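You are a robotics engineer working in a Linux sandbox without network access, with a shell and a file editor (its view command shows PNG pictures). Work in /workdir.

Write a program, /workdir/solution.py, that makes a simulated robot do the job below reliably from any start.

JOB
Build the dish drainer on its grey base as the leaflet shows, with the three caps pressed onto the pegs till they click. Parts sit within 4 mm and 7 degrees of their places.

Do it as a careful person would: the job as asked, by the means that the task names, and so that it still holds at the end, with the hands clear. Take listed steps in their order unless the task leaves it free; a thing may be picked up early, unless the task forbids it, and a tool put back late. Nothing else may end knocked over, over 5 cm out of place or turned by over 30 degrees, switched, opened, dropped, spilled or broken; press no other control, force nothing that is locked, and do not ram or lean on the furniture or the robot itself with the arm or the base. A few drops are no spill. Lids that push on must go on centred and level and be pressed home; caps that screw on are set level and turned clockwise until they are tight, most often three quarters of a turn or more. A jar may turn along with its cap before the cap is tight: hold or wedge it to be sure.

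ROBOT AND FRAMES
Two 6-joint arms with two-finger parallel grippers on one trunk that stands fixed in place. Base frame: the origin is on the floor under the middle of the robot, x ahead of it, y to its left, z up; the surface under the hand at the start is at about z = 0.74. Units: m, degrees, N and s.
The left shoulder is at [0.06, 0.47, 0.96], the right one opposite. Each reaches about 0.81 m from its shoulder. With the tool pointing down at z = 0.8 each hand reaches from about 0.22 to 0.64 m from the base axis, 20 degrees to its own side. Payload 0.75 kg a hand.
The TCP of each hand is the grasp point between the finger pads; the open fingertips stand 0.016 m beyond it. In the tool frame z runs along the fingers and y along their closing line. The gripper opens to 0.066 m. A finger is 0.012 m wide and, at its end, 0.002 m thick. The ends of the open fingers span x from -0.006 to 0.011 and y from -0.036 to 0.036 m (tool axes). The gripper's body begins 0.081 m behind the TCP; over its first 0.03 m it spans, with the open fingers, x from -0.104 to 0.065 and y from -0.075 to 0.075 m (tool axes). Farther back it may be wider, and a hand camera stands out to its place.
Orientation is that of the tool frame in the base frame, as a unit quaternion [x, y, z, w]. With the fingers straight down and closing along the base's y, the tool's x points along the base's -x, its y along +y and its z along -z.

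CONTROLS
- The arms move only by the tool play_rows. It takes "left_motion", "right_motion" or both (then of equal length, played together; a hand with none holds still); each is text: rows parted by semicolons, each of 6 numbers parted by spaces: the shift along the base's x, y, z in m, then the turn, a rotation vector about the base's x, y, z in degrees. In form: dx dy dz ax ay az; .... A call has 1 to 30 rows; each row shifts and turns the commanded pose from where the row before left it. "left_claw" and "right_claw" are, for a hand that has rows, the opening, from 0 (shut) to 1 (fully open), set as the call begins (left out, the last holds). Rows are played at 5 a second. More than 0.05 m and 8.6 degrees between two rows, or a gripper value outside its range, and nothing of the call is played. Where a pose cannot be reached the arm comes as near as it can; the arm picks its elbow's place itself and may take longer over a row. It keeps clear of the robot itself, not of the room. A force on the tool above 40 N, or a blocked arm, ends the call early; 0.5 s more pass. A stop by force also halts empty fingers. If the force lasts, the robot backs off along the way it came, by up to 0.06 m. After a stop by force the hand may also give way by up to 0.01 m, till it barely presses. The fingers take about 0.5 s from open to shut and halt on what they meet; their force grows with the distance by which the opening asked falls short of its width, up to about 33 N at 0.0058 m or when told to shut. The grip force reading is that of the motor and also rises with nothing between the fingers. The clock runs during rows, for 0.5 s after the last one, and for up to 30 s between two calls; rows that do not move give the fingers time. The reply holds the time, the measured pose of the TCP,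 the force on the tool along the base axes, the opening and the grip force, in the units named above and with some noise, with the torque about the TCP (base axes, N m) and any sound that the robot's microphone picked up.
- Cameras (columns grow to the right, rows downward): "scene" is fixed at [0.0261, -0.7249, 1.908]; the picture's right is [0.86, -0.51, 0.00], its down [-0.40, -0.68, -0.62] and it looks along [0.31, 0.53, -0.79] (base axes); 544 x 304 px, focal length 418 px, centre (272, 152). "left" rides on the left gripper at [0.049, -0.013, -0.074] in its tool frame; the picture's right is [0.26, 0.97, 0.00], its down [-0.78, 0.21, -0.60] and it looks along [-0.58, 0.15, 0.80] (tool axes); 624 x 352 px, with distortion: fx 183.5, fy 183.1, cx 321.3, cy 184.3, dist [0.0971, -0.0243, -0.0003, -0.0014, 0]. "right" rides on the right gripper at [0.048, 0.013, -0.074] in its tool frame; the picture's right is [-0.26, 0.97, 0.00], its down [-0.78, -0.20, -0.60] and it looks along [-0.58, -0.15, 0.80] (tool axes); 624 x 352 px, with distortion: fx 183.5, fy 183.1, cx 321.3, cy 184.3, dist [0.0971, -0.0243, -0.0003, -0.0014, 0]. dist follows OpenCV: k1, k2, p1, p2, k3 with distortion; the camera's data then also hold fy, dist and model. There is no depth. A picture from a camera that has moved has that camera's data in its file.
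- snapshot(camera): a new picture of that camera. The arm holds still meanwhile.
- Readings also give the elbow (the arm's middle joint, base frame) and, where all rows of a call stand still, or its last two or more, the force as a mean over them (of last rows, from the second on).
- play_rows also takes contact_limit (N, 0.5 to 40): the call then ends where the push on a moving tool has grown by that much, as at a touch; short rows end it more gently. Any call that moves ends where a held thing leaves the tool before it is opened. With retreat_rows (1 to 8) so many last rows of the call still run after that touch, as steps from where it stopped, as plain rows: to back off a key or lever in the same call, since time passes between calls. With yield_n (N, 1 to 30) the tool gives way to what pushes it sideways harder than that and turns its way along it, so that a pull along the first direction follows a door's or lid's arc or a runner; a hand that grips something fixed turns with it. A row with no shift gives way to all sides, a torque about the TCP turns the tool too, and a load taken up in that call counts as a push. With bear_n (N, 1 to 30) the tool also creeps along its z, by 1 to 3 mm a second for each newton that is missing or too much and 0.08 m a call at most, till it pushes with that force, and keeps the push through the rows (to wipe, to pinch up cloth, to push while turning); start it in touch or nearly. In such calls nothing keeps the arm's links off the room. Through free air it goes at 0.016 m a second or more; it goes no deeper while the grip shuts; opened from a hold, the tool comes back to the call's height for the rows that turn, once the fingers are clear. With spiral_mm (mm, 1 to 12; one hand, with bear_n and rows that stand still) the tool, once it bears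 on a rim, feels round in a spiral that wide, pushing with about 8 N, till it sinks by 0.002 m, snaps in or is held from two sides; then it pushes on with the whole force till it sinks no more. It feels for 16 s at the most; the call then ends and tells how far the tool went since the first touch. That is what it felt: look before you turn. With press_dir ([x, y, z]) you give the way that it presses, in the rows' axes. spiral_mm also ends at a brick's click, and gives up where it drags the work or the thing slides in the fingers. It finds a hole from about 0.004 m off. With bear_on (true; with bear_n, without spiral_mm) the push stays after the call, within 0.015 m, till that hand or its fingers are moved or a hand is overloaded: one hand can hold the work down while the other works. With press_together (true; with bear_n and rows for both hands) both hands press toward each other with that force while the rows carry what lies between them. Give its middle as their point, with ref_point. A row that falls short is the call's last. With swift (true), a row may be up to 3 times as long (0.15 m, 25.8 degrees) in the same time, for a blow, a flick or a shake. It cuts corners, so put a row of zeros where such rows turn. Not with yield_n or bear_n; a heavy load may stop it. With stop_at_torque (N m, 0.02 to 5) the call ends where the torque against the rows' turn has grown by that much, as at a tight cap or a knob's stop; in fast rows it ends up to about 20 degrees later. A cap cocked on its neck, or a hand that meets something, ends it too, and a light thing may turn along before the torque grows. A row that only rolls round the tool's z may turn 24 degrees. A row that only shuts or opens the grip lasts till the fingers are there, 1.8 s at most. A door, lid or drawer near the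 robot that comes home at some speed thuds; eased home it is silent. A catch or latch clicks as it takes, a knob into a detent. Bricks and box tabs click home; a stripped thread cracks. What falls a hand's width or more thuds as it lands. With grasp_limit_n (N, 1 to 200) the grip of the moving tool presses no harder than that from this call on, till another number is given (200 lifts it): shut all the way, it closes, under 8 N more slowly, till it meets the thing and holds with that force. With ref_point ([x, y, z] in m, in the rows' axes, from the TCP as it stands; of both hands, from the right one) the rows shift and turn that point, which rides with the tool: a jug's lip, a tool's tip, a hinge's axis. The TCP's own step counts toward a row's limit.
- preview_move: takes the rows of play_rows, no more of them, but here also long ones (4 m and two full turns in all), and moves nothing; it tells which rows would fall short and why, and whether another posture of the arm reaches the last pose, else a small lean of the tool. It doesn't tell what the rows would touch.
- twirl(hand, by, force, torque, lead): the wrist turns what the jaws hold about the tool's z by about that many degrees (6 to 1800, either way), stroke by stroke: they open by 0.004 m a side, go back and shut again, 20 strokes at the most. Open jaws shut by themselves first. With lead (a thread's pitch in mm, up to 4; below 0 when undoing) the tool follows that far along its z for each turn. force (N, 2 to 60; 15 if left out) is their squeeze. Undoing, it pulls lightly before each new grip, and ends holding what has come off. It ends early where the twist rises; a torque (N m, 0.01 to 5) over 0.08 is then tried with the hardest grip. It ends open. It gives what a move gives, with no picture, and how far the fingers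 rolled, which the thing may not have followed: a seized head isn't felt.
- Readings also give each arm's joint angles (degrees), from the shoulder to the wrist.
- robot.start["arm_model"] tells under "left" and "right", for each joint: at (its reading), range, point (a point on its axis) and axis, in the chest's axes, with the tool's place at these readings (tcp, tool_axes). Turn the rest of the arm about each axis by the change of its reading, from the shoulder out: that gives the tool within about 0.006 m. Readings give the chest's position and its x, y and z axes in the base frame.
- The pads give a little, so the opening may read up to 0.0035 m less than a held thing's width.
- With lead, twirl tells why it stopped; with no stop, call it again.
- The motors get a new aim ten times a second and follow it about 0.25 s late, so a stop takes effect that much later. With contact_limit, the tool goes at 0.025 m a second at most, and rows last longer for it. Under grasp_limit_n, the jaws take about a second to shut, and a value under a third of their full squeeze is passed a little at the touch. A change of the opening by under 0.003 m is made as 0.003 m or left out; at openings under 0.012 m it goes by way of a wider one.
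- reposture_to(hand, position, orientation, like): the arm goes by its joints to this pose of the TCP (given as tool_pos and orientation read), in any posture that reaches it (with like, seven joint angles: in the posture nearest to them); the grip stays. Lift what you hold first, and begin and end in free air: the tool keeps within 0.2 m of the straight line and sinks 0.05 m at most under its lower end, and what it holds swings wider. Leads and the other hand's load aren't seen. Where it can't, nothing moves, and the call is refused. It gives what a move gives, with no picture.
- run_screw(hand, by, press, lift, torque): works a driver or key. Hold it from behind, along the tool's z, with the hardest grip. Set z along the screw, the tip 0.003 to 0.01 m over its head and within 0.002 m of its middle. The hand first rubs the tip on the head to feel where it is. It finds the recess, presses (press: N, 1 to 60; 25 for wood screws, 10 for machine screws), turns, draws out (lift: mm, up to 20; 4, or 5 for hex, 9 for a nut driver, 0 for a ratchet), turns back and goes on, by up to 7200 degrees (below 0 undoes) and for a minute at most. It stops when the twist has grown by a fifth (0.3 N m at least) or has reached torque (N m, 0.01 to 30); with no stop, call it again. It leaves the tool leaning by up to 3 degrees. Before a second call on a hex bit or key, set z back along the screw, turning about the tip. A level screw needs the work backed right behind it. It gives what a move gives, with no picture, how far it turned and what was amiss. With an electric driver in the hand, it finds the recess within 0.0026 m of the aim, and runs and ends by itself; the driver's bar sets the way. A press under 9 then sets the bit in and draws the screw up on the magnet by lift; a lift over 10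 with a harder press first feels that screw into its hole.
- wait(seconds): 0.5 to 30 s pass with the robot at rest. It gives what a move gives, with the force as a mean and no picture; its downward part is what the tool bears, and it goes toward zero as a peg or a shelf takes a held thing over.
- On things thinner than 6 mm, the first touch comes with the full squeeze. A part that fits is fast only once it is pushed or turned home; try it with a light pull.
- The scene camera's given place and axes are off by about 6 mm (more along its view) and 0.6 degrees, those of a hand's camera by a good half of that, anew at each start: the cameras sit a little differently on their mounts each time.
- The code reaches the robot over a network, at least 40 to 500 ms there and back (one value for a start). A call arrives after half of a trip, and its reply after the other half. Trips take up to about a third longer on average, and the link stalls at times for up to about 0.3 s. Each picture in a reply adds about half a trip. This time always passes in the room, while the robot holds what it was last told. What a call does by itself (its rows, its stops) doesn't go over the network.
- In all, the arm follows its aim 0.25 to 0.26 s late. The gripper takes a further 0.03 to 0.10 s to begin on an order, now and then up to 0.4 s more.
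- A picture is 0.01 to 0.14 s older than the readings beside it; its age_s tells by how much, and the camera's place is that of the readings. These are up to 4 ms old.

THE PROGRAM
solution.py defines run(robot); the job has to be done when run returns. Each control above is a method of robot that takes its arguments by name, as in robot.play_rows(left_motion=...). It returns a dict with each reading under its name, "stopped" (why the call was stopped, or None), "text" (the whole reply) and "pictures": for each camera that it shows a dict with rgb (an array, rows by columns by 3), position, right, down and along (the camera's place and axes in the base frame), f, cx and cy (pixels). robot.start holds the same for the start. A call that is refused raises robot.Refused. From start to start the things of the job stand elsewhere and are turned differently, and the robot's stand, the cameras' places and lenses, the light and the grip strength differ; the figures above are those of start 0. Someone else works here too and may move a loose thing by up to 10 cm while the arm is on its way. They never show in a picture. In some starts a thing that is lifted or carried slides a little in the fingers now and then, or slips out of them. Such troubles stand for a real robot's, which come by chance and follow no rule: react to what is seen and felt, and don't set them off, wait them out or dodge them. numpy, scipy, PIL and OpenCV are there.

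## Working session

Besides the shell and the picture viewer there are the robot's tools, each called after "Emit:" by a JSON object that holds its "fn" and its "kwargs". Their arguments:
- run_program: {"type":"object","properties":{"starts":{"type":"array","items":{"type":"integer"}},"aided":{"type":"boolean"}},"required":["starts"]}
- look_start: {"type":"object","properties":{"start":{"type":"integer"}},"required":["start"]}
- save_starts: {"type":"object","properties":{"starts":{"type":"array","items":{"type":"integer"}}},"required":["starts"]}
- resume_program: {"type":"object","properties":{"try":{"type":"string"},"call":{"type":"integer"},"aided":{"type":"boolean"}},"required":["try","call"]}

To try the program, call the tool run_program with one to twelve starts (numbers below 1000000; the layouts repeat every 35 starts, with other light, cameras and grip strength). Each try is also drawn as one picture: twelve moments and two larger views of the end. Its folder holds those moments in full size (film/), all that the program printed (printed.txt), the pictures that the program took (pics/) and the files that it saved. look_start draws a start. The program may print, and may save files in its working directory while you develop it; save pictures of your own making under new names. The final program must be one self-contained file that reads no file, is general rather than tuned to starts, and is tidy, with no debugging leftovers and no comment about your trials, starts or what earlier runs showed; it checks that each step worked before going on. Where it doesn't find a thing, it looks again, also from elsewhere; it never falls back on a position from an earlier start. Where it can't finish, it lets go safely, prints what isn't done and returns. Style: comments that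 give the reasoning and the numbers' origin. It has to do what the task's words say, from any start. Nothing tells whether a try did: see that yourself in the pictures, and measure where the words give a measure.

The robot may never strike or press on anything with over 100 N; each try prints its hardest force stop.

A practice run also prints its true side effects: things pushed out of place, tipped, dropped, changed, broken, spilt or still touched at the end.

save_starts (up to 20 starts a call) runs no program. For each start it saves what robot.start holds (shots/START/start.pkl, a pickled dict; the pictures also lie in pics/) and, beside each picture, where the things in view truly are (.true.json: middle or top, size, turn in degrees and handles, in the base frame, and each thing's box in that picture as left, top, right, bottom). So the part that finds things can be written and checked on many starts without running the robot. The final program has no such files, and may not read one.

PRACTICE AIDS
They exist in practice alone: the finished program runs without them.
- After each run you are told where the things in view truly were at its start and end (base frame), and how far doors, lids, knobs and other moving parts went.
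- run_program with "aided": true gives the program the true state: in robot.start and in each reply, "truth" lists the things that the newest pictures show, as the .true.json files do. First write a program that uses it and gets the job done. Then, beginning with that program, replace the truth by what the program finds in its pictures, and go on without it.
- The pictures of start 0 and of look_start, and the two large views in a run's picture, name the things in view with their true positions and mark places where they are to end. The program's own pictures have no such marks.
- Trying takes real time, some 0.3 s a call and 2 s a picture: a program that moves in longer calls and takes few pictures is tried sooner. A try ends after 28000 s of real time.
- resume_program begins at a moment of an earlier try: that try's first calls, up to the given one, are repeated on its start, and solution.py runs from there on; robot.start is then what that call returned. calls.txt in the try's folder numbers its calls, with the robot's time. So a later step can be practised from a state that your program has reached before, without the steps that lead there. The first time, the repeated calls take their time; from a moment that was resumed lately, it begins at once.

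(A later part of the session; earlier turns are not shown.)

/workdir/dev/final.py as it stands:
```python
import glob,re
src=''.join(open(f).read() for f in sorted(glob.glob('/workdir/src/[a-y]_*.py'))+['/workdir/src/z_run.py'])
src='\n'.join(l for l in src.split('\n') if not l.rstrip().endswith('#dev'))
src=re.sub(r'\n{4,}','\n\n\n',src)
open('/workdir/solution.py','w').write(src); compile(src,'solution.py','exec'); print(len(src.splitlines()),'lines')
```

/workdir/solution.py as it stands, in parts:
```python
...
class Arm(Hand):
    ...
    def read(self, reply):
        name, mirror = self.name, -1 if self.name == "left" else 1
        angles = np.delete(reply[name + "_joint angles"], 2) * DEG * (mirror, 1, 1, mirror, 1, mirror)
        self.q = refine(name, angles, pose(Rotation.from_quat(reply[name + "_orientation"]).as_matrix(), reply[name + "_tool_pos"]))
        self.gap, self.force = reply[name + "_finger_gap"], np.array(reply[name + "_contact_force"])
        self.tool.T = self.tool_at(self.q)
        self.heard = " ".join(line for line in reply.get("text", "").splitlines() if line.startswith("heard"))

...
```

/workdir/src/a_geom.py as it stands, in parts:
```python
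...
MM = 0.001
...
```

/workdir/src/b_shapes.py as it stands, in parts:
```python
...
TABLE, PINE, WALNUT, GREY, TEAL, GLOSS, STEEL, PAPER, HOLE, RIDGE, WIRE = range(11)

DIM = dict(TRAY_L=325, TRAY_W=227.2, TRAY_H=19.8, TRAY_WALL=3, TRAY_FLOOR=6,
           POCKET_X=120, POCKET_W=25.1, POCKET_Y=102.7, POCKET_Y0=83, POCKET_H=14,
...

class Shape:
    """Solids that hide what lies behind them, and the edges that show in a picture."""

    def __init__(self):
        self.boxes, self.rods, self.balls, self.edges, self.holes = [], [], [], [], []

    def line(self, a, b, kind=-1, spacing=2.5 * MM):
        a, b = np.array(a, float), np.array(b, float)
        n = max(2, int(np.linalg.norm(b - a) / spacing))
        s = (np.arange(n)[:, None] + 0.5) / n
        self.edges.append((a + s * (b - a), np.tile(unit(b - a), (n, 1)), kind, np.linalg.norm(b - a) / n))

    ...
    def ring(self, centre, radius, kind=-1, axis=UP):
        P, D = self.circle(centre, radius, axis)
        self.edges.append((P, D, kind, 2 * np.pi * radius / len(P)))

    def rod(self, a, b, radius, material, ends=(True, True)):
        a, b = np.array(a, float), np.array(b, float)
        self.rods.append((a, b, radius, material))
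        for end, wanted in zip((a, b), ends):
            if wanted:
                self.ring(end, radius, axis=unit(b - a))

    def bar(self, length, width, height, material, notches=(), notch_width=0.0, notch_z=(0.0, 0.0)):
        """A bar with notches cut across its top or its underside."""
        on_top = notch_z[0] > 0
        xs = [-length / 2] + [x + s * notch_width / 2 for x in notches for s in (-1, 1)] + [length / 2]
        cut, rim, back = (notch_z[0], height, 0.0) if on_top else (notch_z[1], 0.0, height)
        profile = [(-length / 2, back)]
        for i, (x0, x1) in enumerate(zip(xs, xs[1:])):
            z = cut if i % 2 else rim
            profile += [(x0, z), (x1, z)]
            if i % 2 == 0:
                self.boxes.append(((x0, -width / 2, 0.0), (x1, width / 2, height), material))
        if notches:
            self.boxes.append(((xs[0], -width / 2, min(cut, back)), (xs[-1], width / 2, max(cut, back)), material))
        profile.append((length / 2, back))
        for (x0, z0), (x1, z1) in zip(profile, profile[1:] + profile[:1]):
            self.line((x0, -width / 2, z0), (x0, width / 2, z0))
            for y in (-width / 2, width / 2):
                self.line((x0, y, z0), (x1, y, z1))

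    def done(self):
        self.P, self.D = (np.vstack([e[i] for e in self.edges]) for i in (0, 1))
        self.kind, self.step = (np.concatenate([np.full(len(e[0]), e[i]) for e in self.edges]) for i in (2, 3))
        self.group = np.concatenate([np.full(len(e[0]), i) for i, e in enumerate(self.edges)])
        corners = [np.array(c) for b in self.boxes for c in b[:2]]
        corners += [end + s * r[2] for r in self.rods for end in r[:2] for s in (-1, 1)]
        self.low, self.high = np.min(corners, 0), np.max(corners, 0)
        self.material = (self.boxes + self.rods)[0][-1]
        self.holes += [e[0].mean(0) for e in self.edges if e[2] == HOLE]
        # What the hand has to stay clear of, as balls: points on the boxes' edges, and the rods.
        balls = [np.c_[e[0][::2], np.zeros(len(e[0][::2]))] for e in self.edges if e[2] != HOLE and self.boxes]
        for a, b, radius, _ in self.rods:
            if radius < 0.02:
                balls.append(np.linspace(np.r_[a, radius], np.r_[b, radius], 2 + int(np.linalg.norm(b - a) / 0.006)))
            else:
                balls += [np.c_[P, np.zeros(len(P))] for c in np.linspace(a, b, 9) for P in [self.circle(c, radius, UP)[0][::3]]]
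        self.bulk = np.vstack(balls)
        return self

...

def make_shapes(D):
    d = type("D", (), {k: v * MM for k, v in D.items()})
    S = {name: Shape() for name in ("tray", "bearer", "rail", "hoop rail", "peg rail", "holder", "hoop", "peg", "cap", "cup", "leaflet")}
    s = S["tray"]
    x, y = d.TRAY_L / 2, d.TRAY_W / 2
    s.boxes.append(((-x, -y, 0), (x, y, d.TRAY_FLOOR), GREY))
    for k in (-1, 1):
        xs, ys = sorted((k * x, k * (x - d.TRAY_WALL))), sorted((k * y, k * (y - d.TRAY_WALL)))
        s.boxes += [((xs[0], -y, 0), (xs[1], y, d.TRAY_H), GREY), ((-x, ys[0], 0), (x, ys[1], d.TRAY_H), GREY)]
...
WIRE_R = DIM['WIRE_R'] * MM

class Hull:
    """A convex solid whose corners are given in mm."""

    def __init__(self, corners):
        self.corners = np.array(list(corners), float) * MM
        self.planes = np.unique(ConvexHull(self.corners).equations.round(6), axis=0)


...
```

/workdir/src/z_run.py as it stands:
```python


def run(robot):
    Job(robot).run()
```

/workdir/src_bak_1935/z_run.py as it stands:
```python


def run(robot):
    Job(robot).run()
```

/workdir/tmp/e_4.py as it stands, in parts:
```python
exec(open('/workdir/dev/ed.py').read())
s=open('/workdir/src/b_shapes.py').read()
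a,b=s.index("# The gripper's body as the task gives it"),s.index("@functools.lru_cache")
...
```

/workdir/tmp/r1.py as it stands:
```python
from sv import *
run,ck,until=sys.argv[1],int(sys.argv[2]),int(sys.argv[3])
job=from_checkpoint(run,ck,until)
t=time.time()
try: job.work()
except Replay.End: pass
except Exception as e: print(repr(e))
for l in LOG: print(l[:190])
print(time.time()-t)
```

```bash
cd /workdir; cp -r src src_bak_2300; cat > dev/lint.py <<'E'
import ast,re,collections
src=open('/workdir/solution.py').read(); tree=ast.parse(src)
loads=collections.Counter(); attrs=collections.Counter()
for n in ast.walk(tree):
    if isinstance(n,ast.Name) and isinstance(n.ctx,ast.Load): loads[n.id]+=1
    if isinstance(n,ast.Attribute) and isinstance(n.ctx,ast.Load): attrs[n.attr]+=1
for n in ast.walk(tree):
    if isinstance(n,(ast.FunctionDef,ast.ClassDef)) and not loads[n.name] and not attrs[n.name] and not n.name.startswith('__'): print('unused def',n.name,n.lineno)
    if isinstance(n,ast.Attribute) and isinstance(n.ctx,ast.Store) and not attrs[n.attr]: print('unused attr',n.attr,n.lineno)
for n in tree.body:
    if isinstance(n,ast.Assign):
        for m in ast.walk(n):
            if isinstance(m,ast.Name) and isinstance(m.ctx,ast.Store) and not loads[m.id] and m.id!='_': print('unused global',m.id,m.lineno)
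    if isinstance(n,(ast.Import,ast.ImportFrom)):
        for a in n.names:
            if not loads[a.asname or a.name]: print('unused import',a.name)
import builtins
glob={m.id for n in tree.body if not isinstance(n,(ast.FunctionDef,ast.ClassDef)) for m in ast.walk(n) if isinstance(m,ast.Name) and isinstance(m.ctx,ast.Store)}|{n.name for n in tree.body if isinstance(n,(ast.FunctionDef,ast.ClassDef))}|{a.asname or a.name for n in tree.body if isinstance(n,(ast.Import,ast.ImportFrom)) for a in n.names}|set(dir(builtins))
tops=[f for n in tree.body for f in ([n] if isinstance(n,ast.FunctionDef) else n.body if isinstance(n,ast.ClassDef) else []) if isinstance(f,ast.FunctionDef)]
for f in tops:
    L={m.id for m in ast.walk(f) if isinstance(m,ast.Name) and isinstance(m.ctx,ast.Load)}
    S={m.id for m in ast.walk(f) if isinstance(m,ast.Name) and isinstance(m.ctx,ast.Store)}
    A={m.arg for m in ast.walk(f) if isinstance(m,ast.arg)}
    D={m.name for m in ast.walk(f) if isinstance(m,(ast.FunctionDef,ast.ExceptHandler))}
    for x in (S|A)-L-{'_','self'}: print('unused local',f.name,x)
    for x in L-S-A-D-glob: print('UNDEFINED',f.name,x)
L=src.split('\n'); print(len(L),'lines;',{w:sum(len(l)>w for l in L) for w in (120,125,130,135,140)})
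E
python3 dev/final.py; python3 dev/lint.py; grep -n "outlines\|\.name\b" dev/harness.py | head -20; cat dev/main.py; grep -n "TABLE\b" src/*.py | head
```

```text
2779 lines
unused def yaw_of 46
unused def lead 1052
unused attr outlines 939
unused attr force 1038
unused local survey share
unused local take_in body
unused local build cost
2780 lines; {120: 96, 125: 62, 130: 28, 135: 13, 140: 3}
29:    job.scene.outlines = []; p.dump(job); return f.getvalue()
45:    q = inverse(arm.name, T) / DEG
46:    return 'reach %.3f lean %.0f q456 %.0f %.0f %.0f' % (np.linalg.norm(wrist_of(arm.name, T)), np.arccos(np.clip(-T[2, 2], -1, 1)) / DEG, *q[3:])
68:    if DEV['files']: cv2.imwrite('v%04d.jpg' % getattr(picture, 'n', DEV['robot'].n), DRAW(w.outlines[0]) if w.outlines else picture.rgb[..., ::-1].astype(np.uint8), [1, 85])
def run(robot): dev_run(robot)
src/b_shapes.py:7:TABLE, PINE, WALNUT, GREY, TEAL, GLOSS, STEEL, PAPER, HOLE, RIDGE, WIRE = range(11)
src/d_fit.py:157:                        gate[m] *= np.where(alone & (self.sides[1 - side, m] == TABLE)[:, None], darker * (0.3 + 0.7 * here), 1)
```

```bash
cd /workdir; grep -n "\.lead()\|yaw_of\|take_in" dev/*.py tmp/r1.py tmp/p2.py src/*.py | cut -c1-150; python3 - <<'E'
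import re
s=open('/workdir/src/b_shapes.py').read()
a=s.index('DIM = dict('); b=s.index('class Shape:')
s=s[:a].rstrip('\n')+'\nWIRE_R = 3 * MM\n\n\n'+s[b:]
a=s.index('def make_shapes(D):'); b=s.index('class Hull:')
new='''def tray_shape():
    """A floor with four walls, and the ridges round the pockets that take the bearers' ends."""
    x, y, height, wall, floor = np.array([325 / 2, 227.2 / 2, 19.8, 3, 6]) * MM
    pocket_x, pocket_width, inner, outer, ridge = np.array([120, 25.1, 83, 102.7, 14]) * MM
    s = Shape()
    s.boxes.append(((-x, -y, 0), (x, y, floor), GREY))
    for k in (-1, 1):
        xs, ys = sorted((k * x, k * (x - wall))), sorted((k * y, k * (y - wall)))
        s.boxes += [((xs[0], -y, 0), (xs[1], y, height), GREY), ((-x, ys[0], 0), (x, ys[1], height), GREY)]
        for z in (0.002, height):     # its foot and its corners are rounded
            s.line((k * x, -y + 0.015, z), (k * x, y - 0.015, z))
            s.line((-x + 0.015, k * y, z), (x - 0.015, k * y, z))
        for m in (-1, 1):
            sides = k * pocket_x - pocket_width / 2, k * pocket_x + pocket_width / 2
            s.line((sides[0], m * outer, ridge), (sides[1], m * outer, ridge), RIDGE)
            for side in sides:
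                s.line((side, m * inner, ridge), (side, m * outer, ridge), RIDGE)
    return s


def bar_shape(size, material, notches=(), notch_width=0.0, notch_z=(0, 0)):
    """A bar with notches cut across its top or its underside; all in mm."""
    s, (length, width, height), notch_z = Shape(), np.multiply(size, MM), np.multiply(notch_z, MM)
    xs = [-length / 2] + [(x + k * notch_width / 2) * MM for x in notches for k in (-1, 1)] + [length / 2]
    cut, rim, back = (notch_z[0], height, 0.0) if notch_z[0] > 0 else (notch_z[1], 0.0, height)
    profile = [(-length / 2, back)]
    for i, (x0, x1) in enumerate(zip(xs, xs[1:])):
        z = cut if i % 2 else rim
        profile += [(x0, z), (x1, z)]
        if i % 2 == 0:
            s.boxes.append(((x0, -width / 2, 0.0), (x1, width / 2, height), material))
    if notches:
        s.boxes.append(((xs[0], -width / 2, min(cut, back)), (xs[-1], width / 2, max(cut, back)), material))
    profile.append((length / 2, back))
    for (x0, z0), (x1, z1) in zip(profile, profile[1:] + profile[:1]):
        s.line((x0, -width / 2, z0), (x0, width / 2, z0))
        for y in (-width / 2, width / 2):
            s.line((x0, y, z0), (x1, y, z1))
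    return s


def rail_shape(holes=(), radius=0.0, pin=None):
    """Holes and pin stand along the top's middle line; all in mm."""
    s = bar_shape((300, 22, 28), PINE, (-120, 120), 20.8, (0, 7))
    for x in holes:
        s.ring((x * MM, 0, 0.028), radius * MM, HOLE)
    if pin is not None:
        s.rod((pin * MM, 0, 0.028), (pin * MM, 0, 0.043), 3.7 * MM, STEEL, (False, True))
    return s


def hoop_shape():
    """A wire with round ends, bent twice, and a sleeve on its top."""
    half_span, height, bend, half_sleeve = np.array([38, 91.5, 18, 15.5]) * MM
    s = Shape()
    s.rod((-half_sleeve, 0, height), (half_sleeve, 0, height), 6.4 * MM, TEAL)
    for k in (-1, 1):
        foot = np.array([k * half_span, 0, WIRE_R])
        arc = [(foot[0] - k * bend * (1 - np.cos(a)), 0, height - bend * (1 - np.sin(a))) for a in np.linspace(0, np.pi / 2, 4)]
        s.balls.append((foot, WIRE_R))
        for a, b in zip([foot] + arc, arc + [(k * half_sleeve, 0, height)]):
            s.rod(a, b, WIRE_R, STEEL, (False, False))
    return s


def round_shape(material, lower, upper, socket=False):
    """Two cylinders, each as radius and height of its top in mm. The edge between them is that of the wider one.
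    Caps and the cup have a socket underneath."""
    s, (r0, z0, r1, z1) = Shape(), np.array([*lower, *upper]) * MM
    s.rod((0, 0, 0), (0, 0, z0), r0, material, (True, r0 > r1))
    s.rod((0, 0, z0), (0, 0, z1), r1, material, (r1 > r0, True))
    s.holes += [np.zeros(3)] * socket
    return s


SHAPES = {name: shape.done() for name, shape in {
    "tray": tray_shape(),
    "bearer": bar_shape((200, 20, 26), PINE, (-76, 0, 76), 23.4, (18, 26)),
    "rail": rail_shape(),       # either sort, as long as its holes have not been made out
    "hoop rail": rail_shape((-96, -48, 0, 48, 96), 3.1),
    "peg rail": rail_shape((-96, -36, 24), 7.3, pin=108),
    "holder": bar_shape((219.3, 164.5, 23.7), WALNUT),
    "hoop": hoop_shape(),
    "peg": round_shape(PINE, (7, 97.5), (4.5, 109.5)),
    "cap": round_shape(TEAL, (8.9, 14.5), (6.3, 17.6), socket=True),
    "cup": round_shape(GLOSS, (27, 86.8), (27.5, 88.3), socket=True),
    "leaflet": bar_shape((100, 440, 300), PAPER)}.items()}      # an A3 sheet with its stand behind it


'''
s=s[:a]+new+s[b:]
a=s.index('    def bar(self'); b=s.index('    def done(self')
s=s[:a]+s[b:]
open('/workdir/src/b_shapes.py','w').write(s)
import numpy as np
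G=[]
for d in ('src_bak_2300','src'):
    g={}; exec(open(f'/workdir/{d}/a_geom.py').read()+open(f'/workdir/{d}/b_shapes.py').read(),g); G.append(g['SHAPES'])
for k in G[0]:
    A,B=G[0][k],G[1][k]; out=[]
    for at in ('P','D','kind','step','group','low','high','bulk','holes'):
        x,y=np.array(getattr(A,at),float),np.array(getattr(B,at),float)
        if x.shape!=y.shape or not np.allclose(x,y,atol=1e-9): out.append((at,x.shape,y.shape))
    f=lambda S:np.hstack([np.hstack(r) for r in S.boxes+S.rods+S.balls])
    print(k,out,np.allclose(f(A),f(B)),A.material==B.material)
E
```

```text
dev/harness.py:65:    return ' T(%.0f %.0f %.0f y%.1f t%.0f)' % (*d, wrap(yaw_of(X) / DEG - t['yaw'], 90) * (b.kind not in ('peg', 'cap', 'cup')), np.
dev/lay.py:3:for b in scene(4): print(b.kind,b.place(),yaw_of(b.T)/DEG)
dev/x.py:44:        print('  ', tag, s.r.n, *(['miss', (np.r_[a.tool_at(a.q)[:3, 3] - T[:3, 3], rotvec(a.tool_at(a.q)[:3, :3] @ T[:3, :3].T)] * U).rou
tmp/p2.py:29:    out.append('T%s %d |'%(w.tray.T[:2,3].round(2),yaw_of(w.tray.T)/DEG)); last=None
src/a_geom.py:46:def yaw_of(T):
src/m_job.py:138:    def take_in(self, picture, body=None):
src/m_job.py:179:        seen, held = self.take_in(picture, body), body is self.load[arm]
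src/m_job.py:219:                self.take_in(picture)
src/m_job.py:483:            self.take_in(picture)
src/m_job.py:484:        log("  tray at", tray.T[:2, 3].round(3), yaw_of(tray.T) / DEG)  #dev
src/m_job.py:528:        views = [self.take_in(self.view(arm, scene.tray.place(), yaw, 0.33))
tray [] True True
bearer [] True True
rail [] True True
hoop rail [] True True
peg rail [] True True
holder [] True True
hoop [] True True
peg [] True True
cap [] True True
cup [] True True
leaflet [] True True
```

```bash
cd /workdir; sed -n 48,85p dev/harness.py | cut -c1-220; python3 dev/final.py; awk 'length>125{print NR": "$0}' solution.py
```

```text
    pts = [(-.038, 0, 0), (.038, 0, 0)] if body.kind == 'hoop' else [(0, 0, 0)]
    def f(): w.pose_hands(); return (apply(body.world(), pts) - apply(spot.goal(), pts))[:, :2].ravel()
    saved, f0 = w.save(), f(); nodes = [body, arm.slack, arm.offsets, arm.base, w.tray] + [s.body for s in spot.supports if s.body]; J = np.zeros((len(f0), len(w.P)))
    for n in nodes:
        for i in range(6):
            T = n.T; n.T = n.moved(T, np.eye(6)[i] * 1e-5); J[:, w.block(n).start + i] = (f() - f0) * 1e5; n.T = T
    w.pose_hands(); return (np.sqrt(np.diag(J @ w.P @ J.T)) * 1000).round(1)
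def DRAW(o, k=2):
    im = cv2.resize(o.picture.rgb.astype(np.uint8)[..., ::-1], None, fx=k, fy=k, interpolation=cv2.INTER_CUBIC)
    for uv, e, st in zip(o.uv, o.residual(), o.strength):
        cv2.circle(im, tuple(np.rint(((uv + .5) * k - .5) * 16).astype(int)), 10, (255, 0, 255) if st < .15 else (0, 255, 0) if abs(e) < .9 else (0, 0, 255), -1, cv2.LINE_AA, 4)
    return im
MIDDLE = dict(tray=10, bearer=13, hoop=49, peg=55, cap=9, cup=44.5, holder=12); MIDDLE['hoop rail'] = 14; MIDDLE['peg rail'] = 21.5
def versus(b):
    X = b.world(); c = apply(X, (0, 0, MIDDLE[b.kind] * MM)); ts = [t for t in DEV['robot'].truth if TKIND.get(t['name'], t['name']) == b.kind]
    if not ts: return ''
    t = min(ts, key=lambda t: np.linalg.norm(c - t['centre'])); d = (c - t['centre']) * 1000
    return ' T(%.0f %.0f %.0f y%.1f t%.0f)' % (*d, wrap(yaw_of(X) / DEG - t['yaw'], 90) * (b.kind not in ('peg', 'cap', 'cup')), np.arccos(np.clip(X[2, 2], -1, 1)) / DEG - t['tilt'])
def note_view(job, arm, picture, saved, fits, colours, odd, needed):
    w = job.scene
    if DEV['files']: cv2.imwrite('v%04d.jpg' % getattr(picture, 'n', DEV['robot'].n), DRAW(w.outlines[0]) if w.outlines else picture.rgb[..., ::-1].astype(np.uint8), [1, 85])
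    after, T1 = w.save(), arm.camera.world(); w.restore(saved); T0 = arm.camera.world(); w.restore(after); needed = [b for b in needed if b in saved[0]]
    log('   see', (untwist(inv(T0) @ T1) * U).round(1)[:3], *['%s %s %d/%.2f c%.2f' % (b.kind, ' '.join(str((untwist(inv(saved[0][b][0]) @ b.T) * U).round(1)).split()), *fits.get(b, (0, 0)), colours.get(b, (0, 0))[1]) + 
        *['ODD %s %d/%.2f c%d/%.2f' % (b.kind, *fits[b], *colours[b]) for b in odd])
TKIND = {'drainer base': 'tray', 'notched bearer': 'bearer', 'plate hoop': 'hoop', 'glass peg': 'peg', 'cutlery cup': 'cup', 'peg cap': 'cap', 'hoop holder': 'holder'}
def judge(truth):
    B = [(k, flat(*t['centre'][:2], (t['yaw'] + (90 if k in ('bearer', 'hoop') else 0)) * DEG, t['centre'][2] - MIDDLE.get(k, 0) * MM)) for t in truth for k in [TKIND.get(t['name'], t['name'])]]
    tray = [T for k, T in B if k == 'tray']
    if not tray: return 'no truth'
    res = []
    for turn in (0, np.pi):
        out = []
        for k, T in B:
            if k in KINDS:
                e = min(((untwist(inv(tray[0] @ flat(0, 0, turn) @ S) @ T)[:3] * 1000) for S in dict(STEPS)[k]), key=np.linalg.norm); out.append((k, np.linalg.norm(e)))
        res.append(out)
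    out = min(res, key=lambda o: sum(min(e, 20) for _, e in o))
    return 'JUDGE %s ' % ('ok' if max(e for _, e in out) < 3.5 else 'BAD') + ' '.join('%s%s%.1f' % (k[0], k[-1], e) for k, e in out)
2790 lines
139:                 balls += [np.c_[P, np.zeros(len(P))] for c in np.linspace(a, b, 9) for P in [self.circle(c, radius, UP)[0][::3]]]
265:         arc = [(foot[0] - k * bend * (1 - np.cos(a)), 0, height - bend * (1 - np.sin(a))) for a in np.linspace(0, np.pi / 2, 4)]
419:         shade = max(np.median(usual, 0)[2] - self.white[2] - 0.1, 0)      # all the table that shows may lie in the hand's shadow
482:             keep = inside & (np.arange(len(P)) % np.where(kind == HOLE, np.minimum(stride, 2), stride) == 0) & (length > 0.15)
547:             xy = (self.uv[rows, None] + s[:, None] * self.normal[rows, None] + along * tangent[rows, None]).astype(np.float32)
560:             for w in np.unique(width := np.clip(np.rint(2 * picture.focal[0] * 2.6 * MM / self.range[ridge]), 3, 10).astype(int)):
580:                         gate[m] *= np.where(alone & (self.sides[1 - side, m] == TABLE)[:, None], darker * (0.3 + 0.7 * here), 1)
933:                     w = o.strength * o.weight / (c * (1 + (e / c) ** 2)) ** 2 * np.where(o.creases(), 0.15 * (o.reach < 3), 1)
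963:                 guess[self.block(node)], node.T = node.T - old if isinstance(node, Angles) else untwist(inv(old) @ node.T), old
989:         grid = np.array(list(itertools.product(np.arange(-7, 7.1, 0.7), np.arange(-7, 7.1, 0.7), np.arange(-10, 11, 2)))) * MM
999:             goal = uv + (s[best] + np.clip(0.25 * (lo - hi) / np.minimum(lo - 2 * top + hi, -1e-6), -0.5, 0.5))[:, None] * normal
1032:     masses = ((1, (points[1] + points[2]) / 2, 0.8), (2, (points[2] + points[4]) / 2, 0.7), (3, points[4] + 0.09 * T[:3, 2], 0.8))
1048:         self.q = refine(name, angles, pose(Rotation.from_quat(reply[name + "_orientation"]).as_matrix(), reply[name + "_tool_pos"]))
1226:         for height, image in ((0.014, lambda p: p.like[PINE]), (0.012, lambda p: p.like[GREY]), (0.008, lambda p: 1 - p.bare)):
1303:     """It stands behind the tray and leans back by 30 degrees. On its plane its print falls on the same places in all pictures."""
1446:     leaning = [(pose(pointing(0, 0, roll), (x * MM, 0, 0.012)) @ shift(0, 0, -0.0164), 20.0) for x in (-25, 0) for roll in (-20, 20)]
1455:     Kind("hoop", 13, 2, 17, 2, 76, [(pose(pointing(0, tilt, roll), (0, 0, 0.0925)), ((tilt - 12) / 25) ** 2 + 2.5 * (tilt > 20))
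1461:     Kind("cap", 18, 24, 12, 1, 0, [(pose(pointing(0, tilt), (0, 0, 0.0085)) @ shift(-0.0034, 0, -0.011), ((tilt - 18) / 25) ** 2)
1508:           **{(name, quarters): fallen_bar(name, quarters) for name in ("bearer", "hoop rail", "peg rail") for quarters in (-2, -1, 1, 2)}}
1543:     cost = (care * (beyond(reach, 0.5, 0.045) + beyond(reach, REACH, 0.002)) + beyond(-reach, -0.3, 0.07) + beyond(shoulder, 65, 1)
1544:             + beyond(-bend, -45, 15) + (roll / 50) ** 2 + beyond(np.abs(spin), 90, 40) + (lean / 32) ** 2 + beyond(lean, 60, 10))
1547:     possible = ((reach < REACH + 0.008 + 0.004 * lenient) & (reach > 0.17) & (shoulder < 69 + lenient) & (bend > 18 - 9 * lenient)
1557:         self.balls = np.vstack([np.c_[apply(T, shape.bulk[:, :3]), shape.bulk[:, 3]] for shape, T in self.bodies] or np.zeros((1, 4)))
1611:             room = min(room, self.obstacles.clearance([backed_off(arm, T, way) for way in (0.012, 0.025, 0.05, 0.09)], kind.width + 0.008))
1616:             room = min(room, self.obstacles.clearance(lifted[1:], kind.width, load_hull(kind.shape, inv(self.grasps[grasp]))) + 0.002)
1674: STANDS_ON = {"hoop rail": "bearer", "peg rail": "bearer", "hoop": "hoop rail", "peg": "peg rail", "cap": "peg", "cup": "peg rail"}
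1725:         self.slots = {kind: [Spot(KINDS[kind], T, self.holder, 0.019) for T in poses] for kind, poses in HOLDER_SLOTS.items()}
1739:         return [spot for spot in self.seats.get(kind, []) + self.slots.get(kind, []) if all(seat.body for seat in spot.supports)]
1742:         return next((spot for spot in self.seats.get(body.kind, []) + self.slots.get(body.kind, []) if spot.body is body), None)
1788:             near = -0.01 < off[:, 2].min() and off[:, 2].max() < 0.0035 * measure and np.linalg.norm(off[:, :2], axis=1).max() < 0.0045 * measure
1868:         in_tray = [self.tray in self.bodies and (np.abs(apply(inv(self.tray.T), T[:3, 3])) < self.tray.shape.high).all() for T in found]
1881:         return [(shift(0, 0, 0.003) @ T, sigma(3, 3, 4, 3, 3, 2)) for T in seats if np.linalg.norm(T[:2, 3] - body.T[:2, 3]) < 0.04]
1884:         """A part that fell may lie anyhow. Where none is made out, the likeliest spot of its colour is where to look next."""
1890:         return [(X, sigma(2, 2, 2, *[10 if body.kind == "cap" else 3] * 3)) for clue, T in found if clue > max(0.15, 0.7 * found[0][0])
1900:         return self.take_best(pictures, body, tries + self.as_fallen(pictures, body), close, 1.92 if body.shape.boxes else 2.5)
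1906:         contrast = np.array([[[hole_contrast(self, seen, SHAPES[rail.kind], T) for T in both] for seen, both in zip(views, poses)]
1922:         wanted = [body for body in self.rails + [one for kind in ("bearer", "hoop", "peg", "cup", "cap") for one in self.parts[kind]]
1963:     taken = [(other.shape, other.world()) for other in scene.bodies + scene.scenery if other is not body and other.parent is None]
1982:     return lying if body.handling.brink is not None else holes + ([] if body.kind == "hoop" else free_spots(scene, body)) + lying
2026:     goals = [spot for spot in spots if spot not in lying] if kind.brink is None else free_spots(scene, body, lying=kind.brink)
2074:     return [(scene.tray.shape, shift(*way * s) @ scene.tray.T) for s in np.linspace(0, 1, 2 + int(np.linalg.norm(way) / 0.02))[1:]]
2116:     cost, legs = best_legs(start, min(ends, key=lambda end: end.cost.min()), relays, [RELAY] * len(spots), HOPELESS, 2) if spots else (0, [])
2128:     grasps = np.array([pose(pointing(90 * on_end + yaw, tilt), (*point, 0.027)) for yaw in (0, 180) for tilt in (0, 10, 20, 30, 38)])
2133:             if cost < best[0] and obstacles.clearance(poses + [backed_off(arm, poses[i], 0.05) for i in (0, 3)], 0.02) > 0.004:
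2175:             # The tray may stand over the table's edge as far as nothing that is pushed home tips it. The stand begins at 0.17.
2176:             steady = all((T @ seat)[0, 3] > scene.edge + (0.015 if name == "cap" else -0.015) for name, seats in STEPS for seat in seats)
2177:             if scene.holder not in things and (not way.any() or steady and T[0, 3] > scene.edge + 0.07 and front - dx > 0.18):
2193:     for spot, margin in itertools.product(seats + [spot for spot in stops(scene, body) if spot not in seats], (USUAL, LENIENT)):
2305:             for ahead, aside, yaw in ((0, 0, -80), (0, 0.05, -25), (-0.15, 0.14, -10), (0, 0.29, -80), (0, 0.52, -70), (0.03, 0.38, 0)):
2343:         near = [one for one in scene.bodies if np.linalg.norm(one.place() - eye) < eye[2] - TABLE_Z + 0.17 + 0.7 * one.shape.high.max()]
2408:             places = [body.place() for body in lost if all(np.linalg.norm((body.place() - place)[:2]) > 0.04 for place in visited)]
2421:         arm = min(self.arms.values(), key=lambda arm: np.linalg.norm(place - SHOULDER[arm.name]) - (self.load[arm] is not None))
2497:         ways = np.array([(*(radius * heading(angle))[:2], up) for radius, up in ((0.022, 0), (0.04, 0.01), (0.07, 0.03), (0.12, 0.09))
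2524:             return np.linalg.norm((apply(body.world(), kind.feet) - apply(spot.goal() @ dither @ turn, kind.feet))[:, :2], axis=1).max()
2543:             dither = flat(*0.7 * MM * wander * heading(2.4 * attempt)[:2], 0.5 * DEG * wander * (-1) ** attempt * (body.kind == "hoop"))
2600:         cost, turn = Site([arm], spot.kind, spot.goal(), self.scene.obstacles(body), True, inv(body.T)[None], LENIENT).best_hold()
2625:         scene.put(body, goal if spot.parent is None else inv(spot.parent.world()) @ goal, sigma(1.2, 1.2, 1.5, 1, 1, 1), spot.parent)
2721:             arm.through([backed_off(arm, A, way) if empty else arm.pull_in(shift(0, 0, way) @ A) for way in (0.006, 0.014, 0.025, 0.04)])
```

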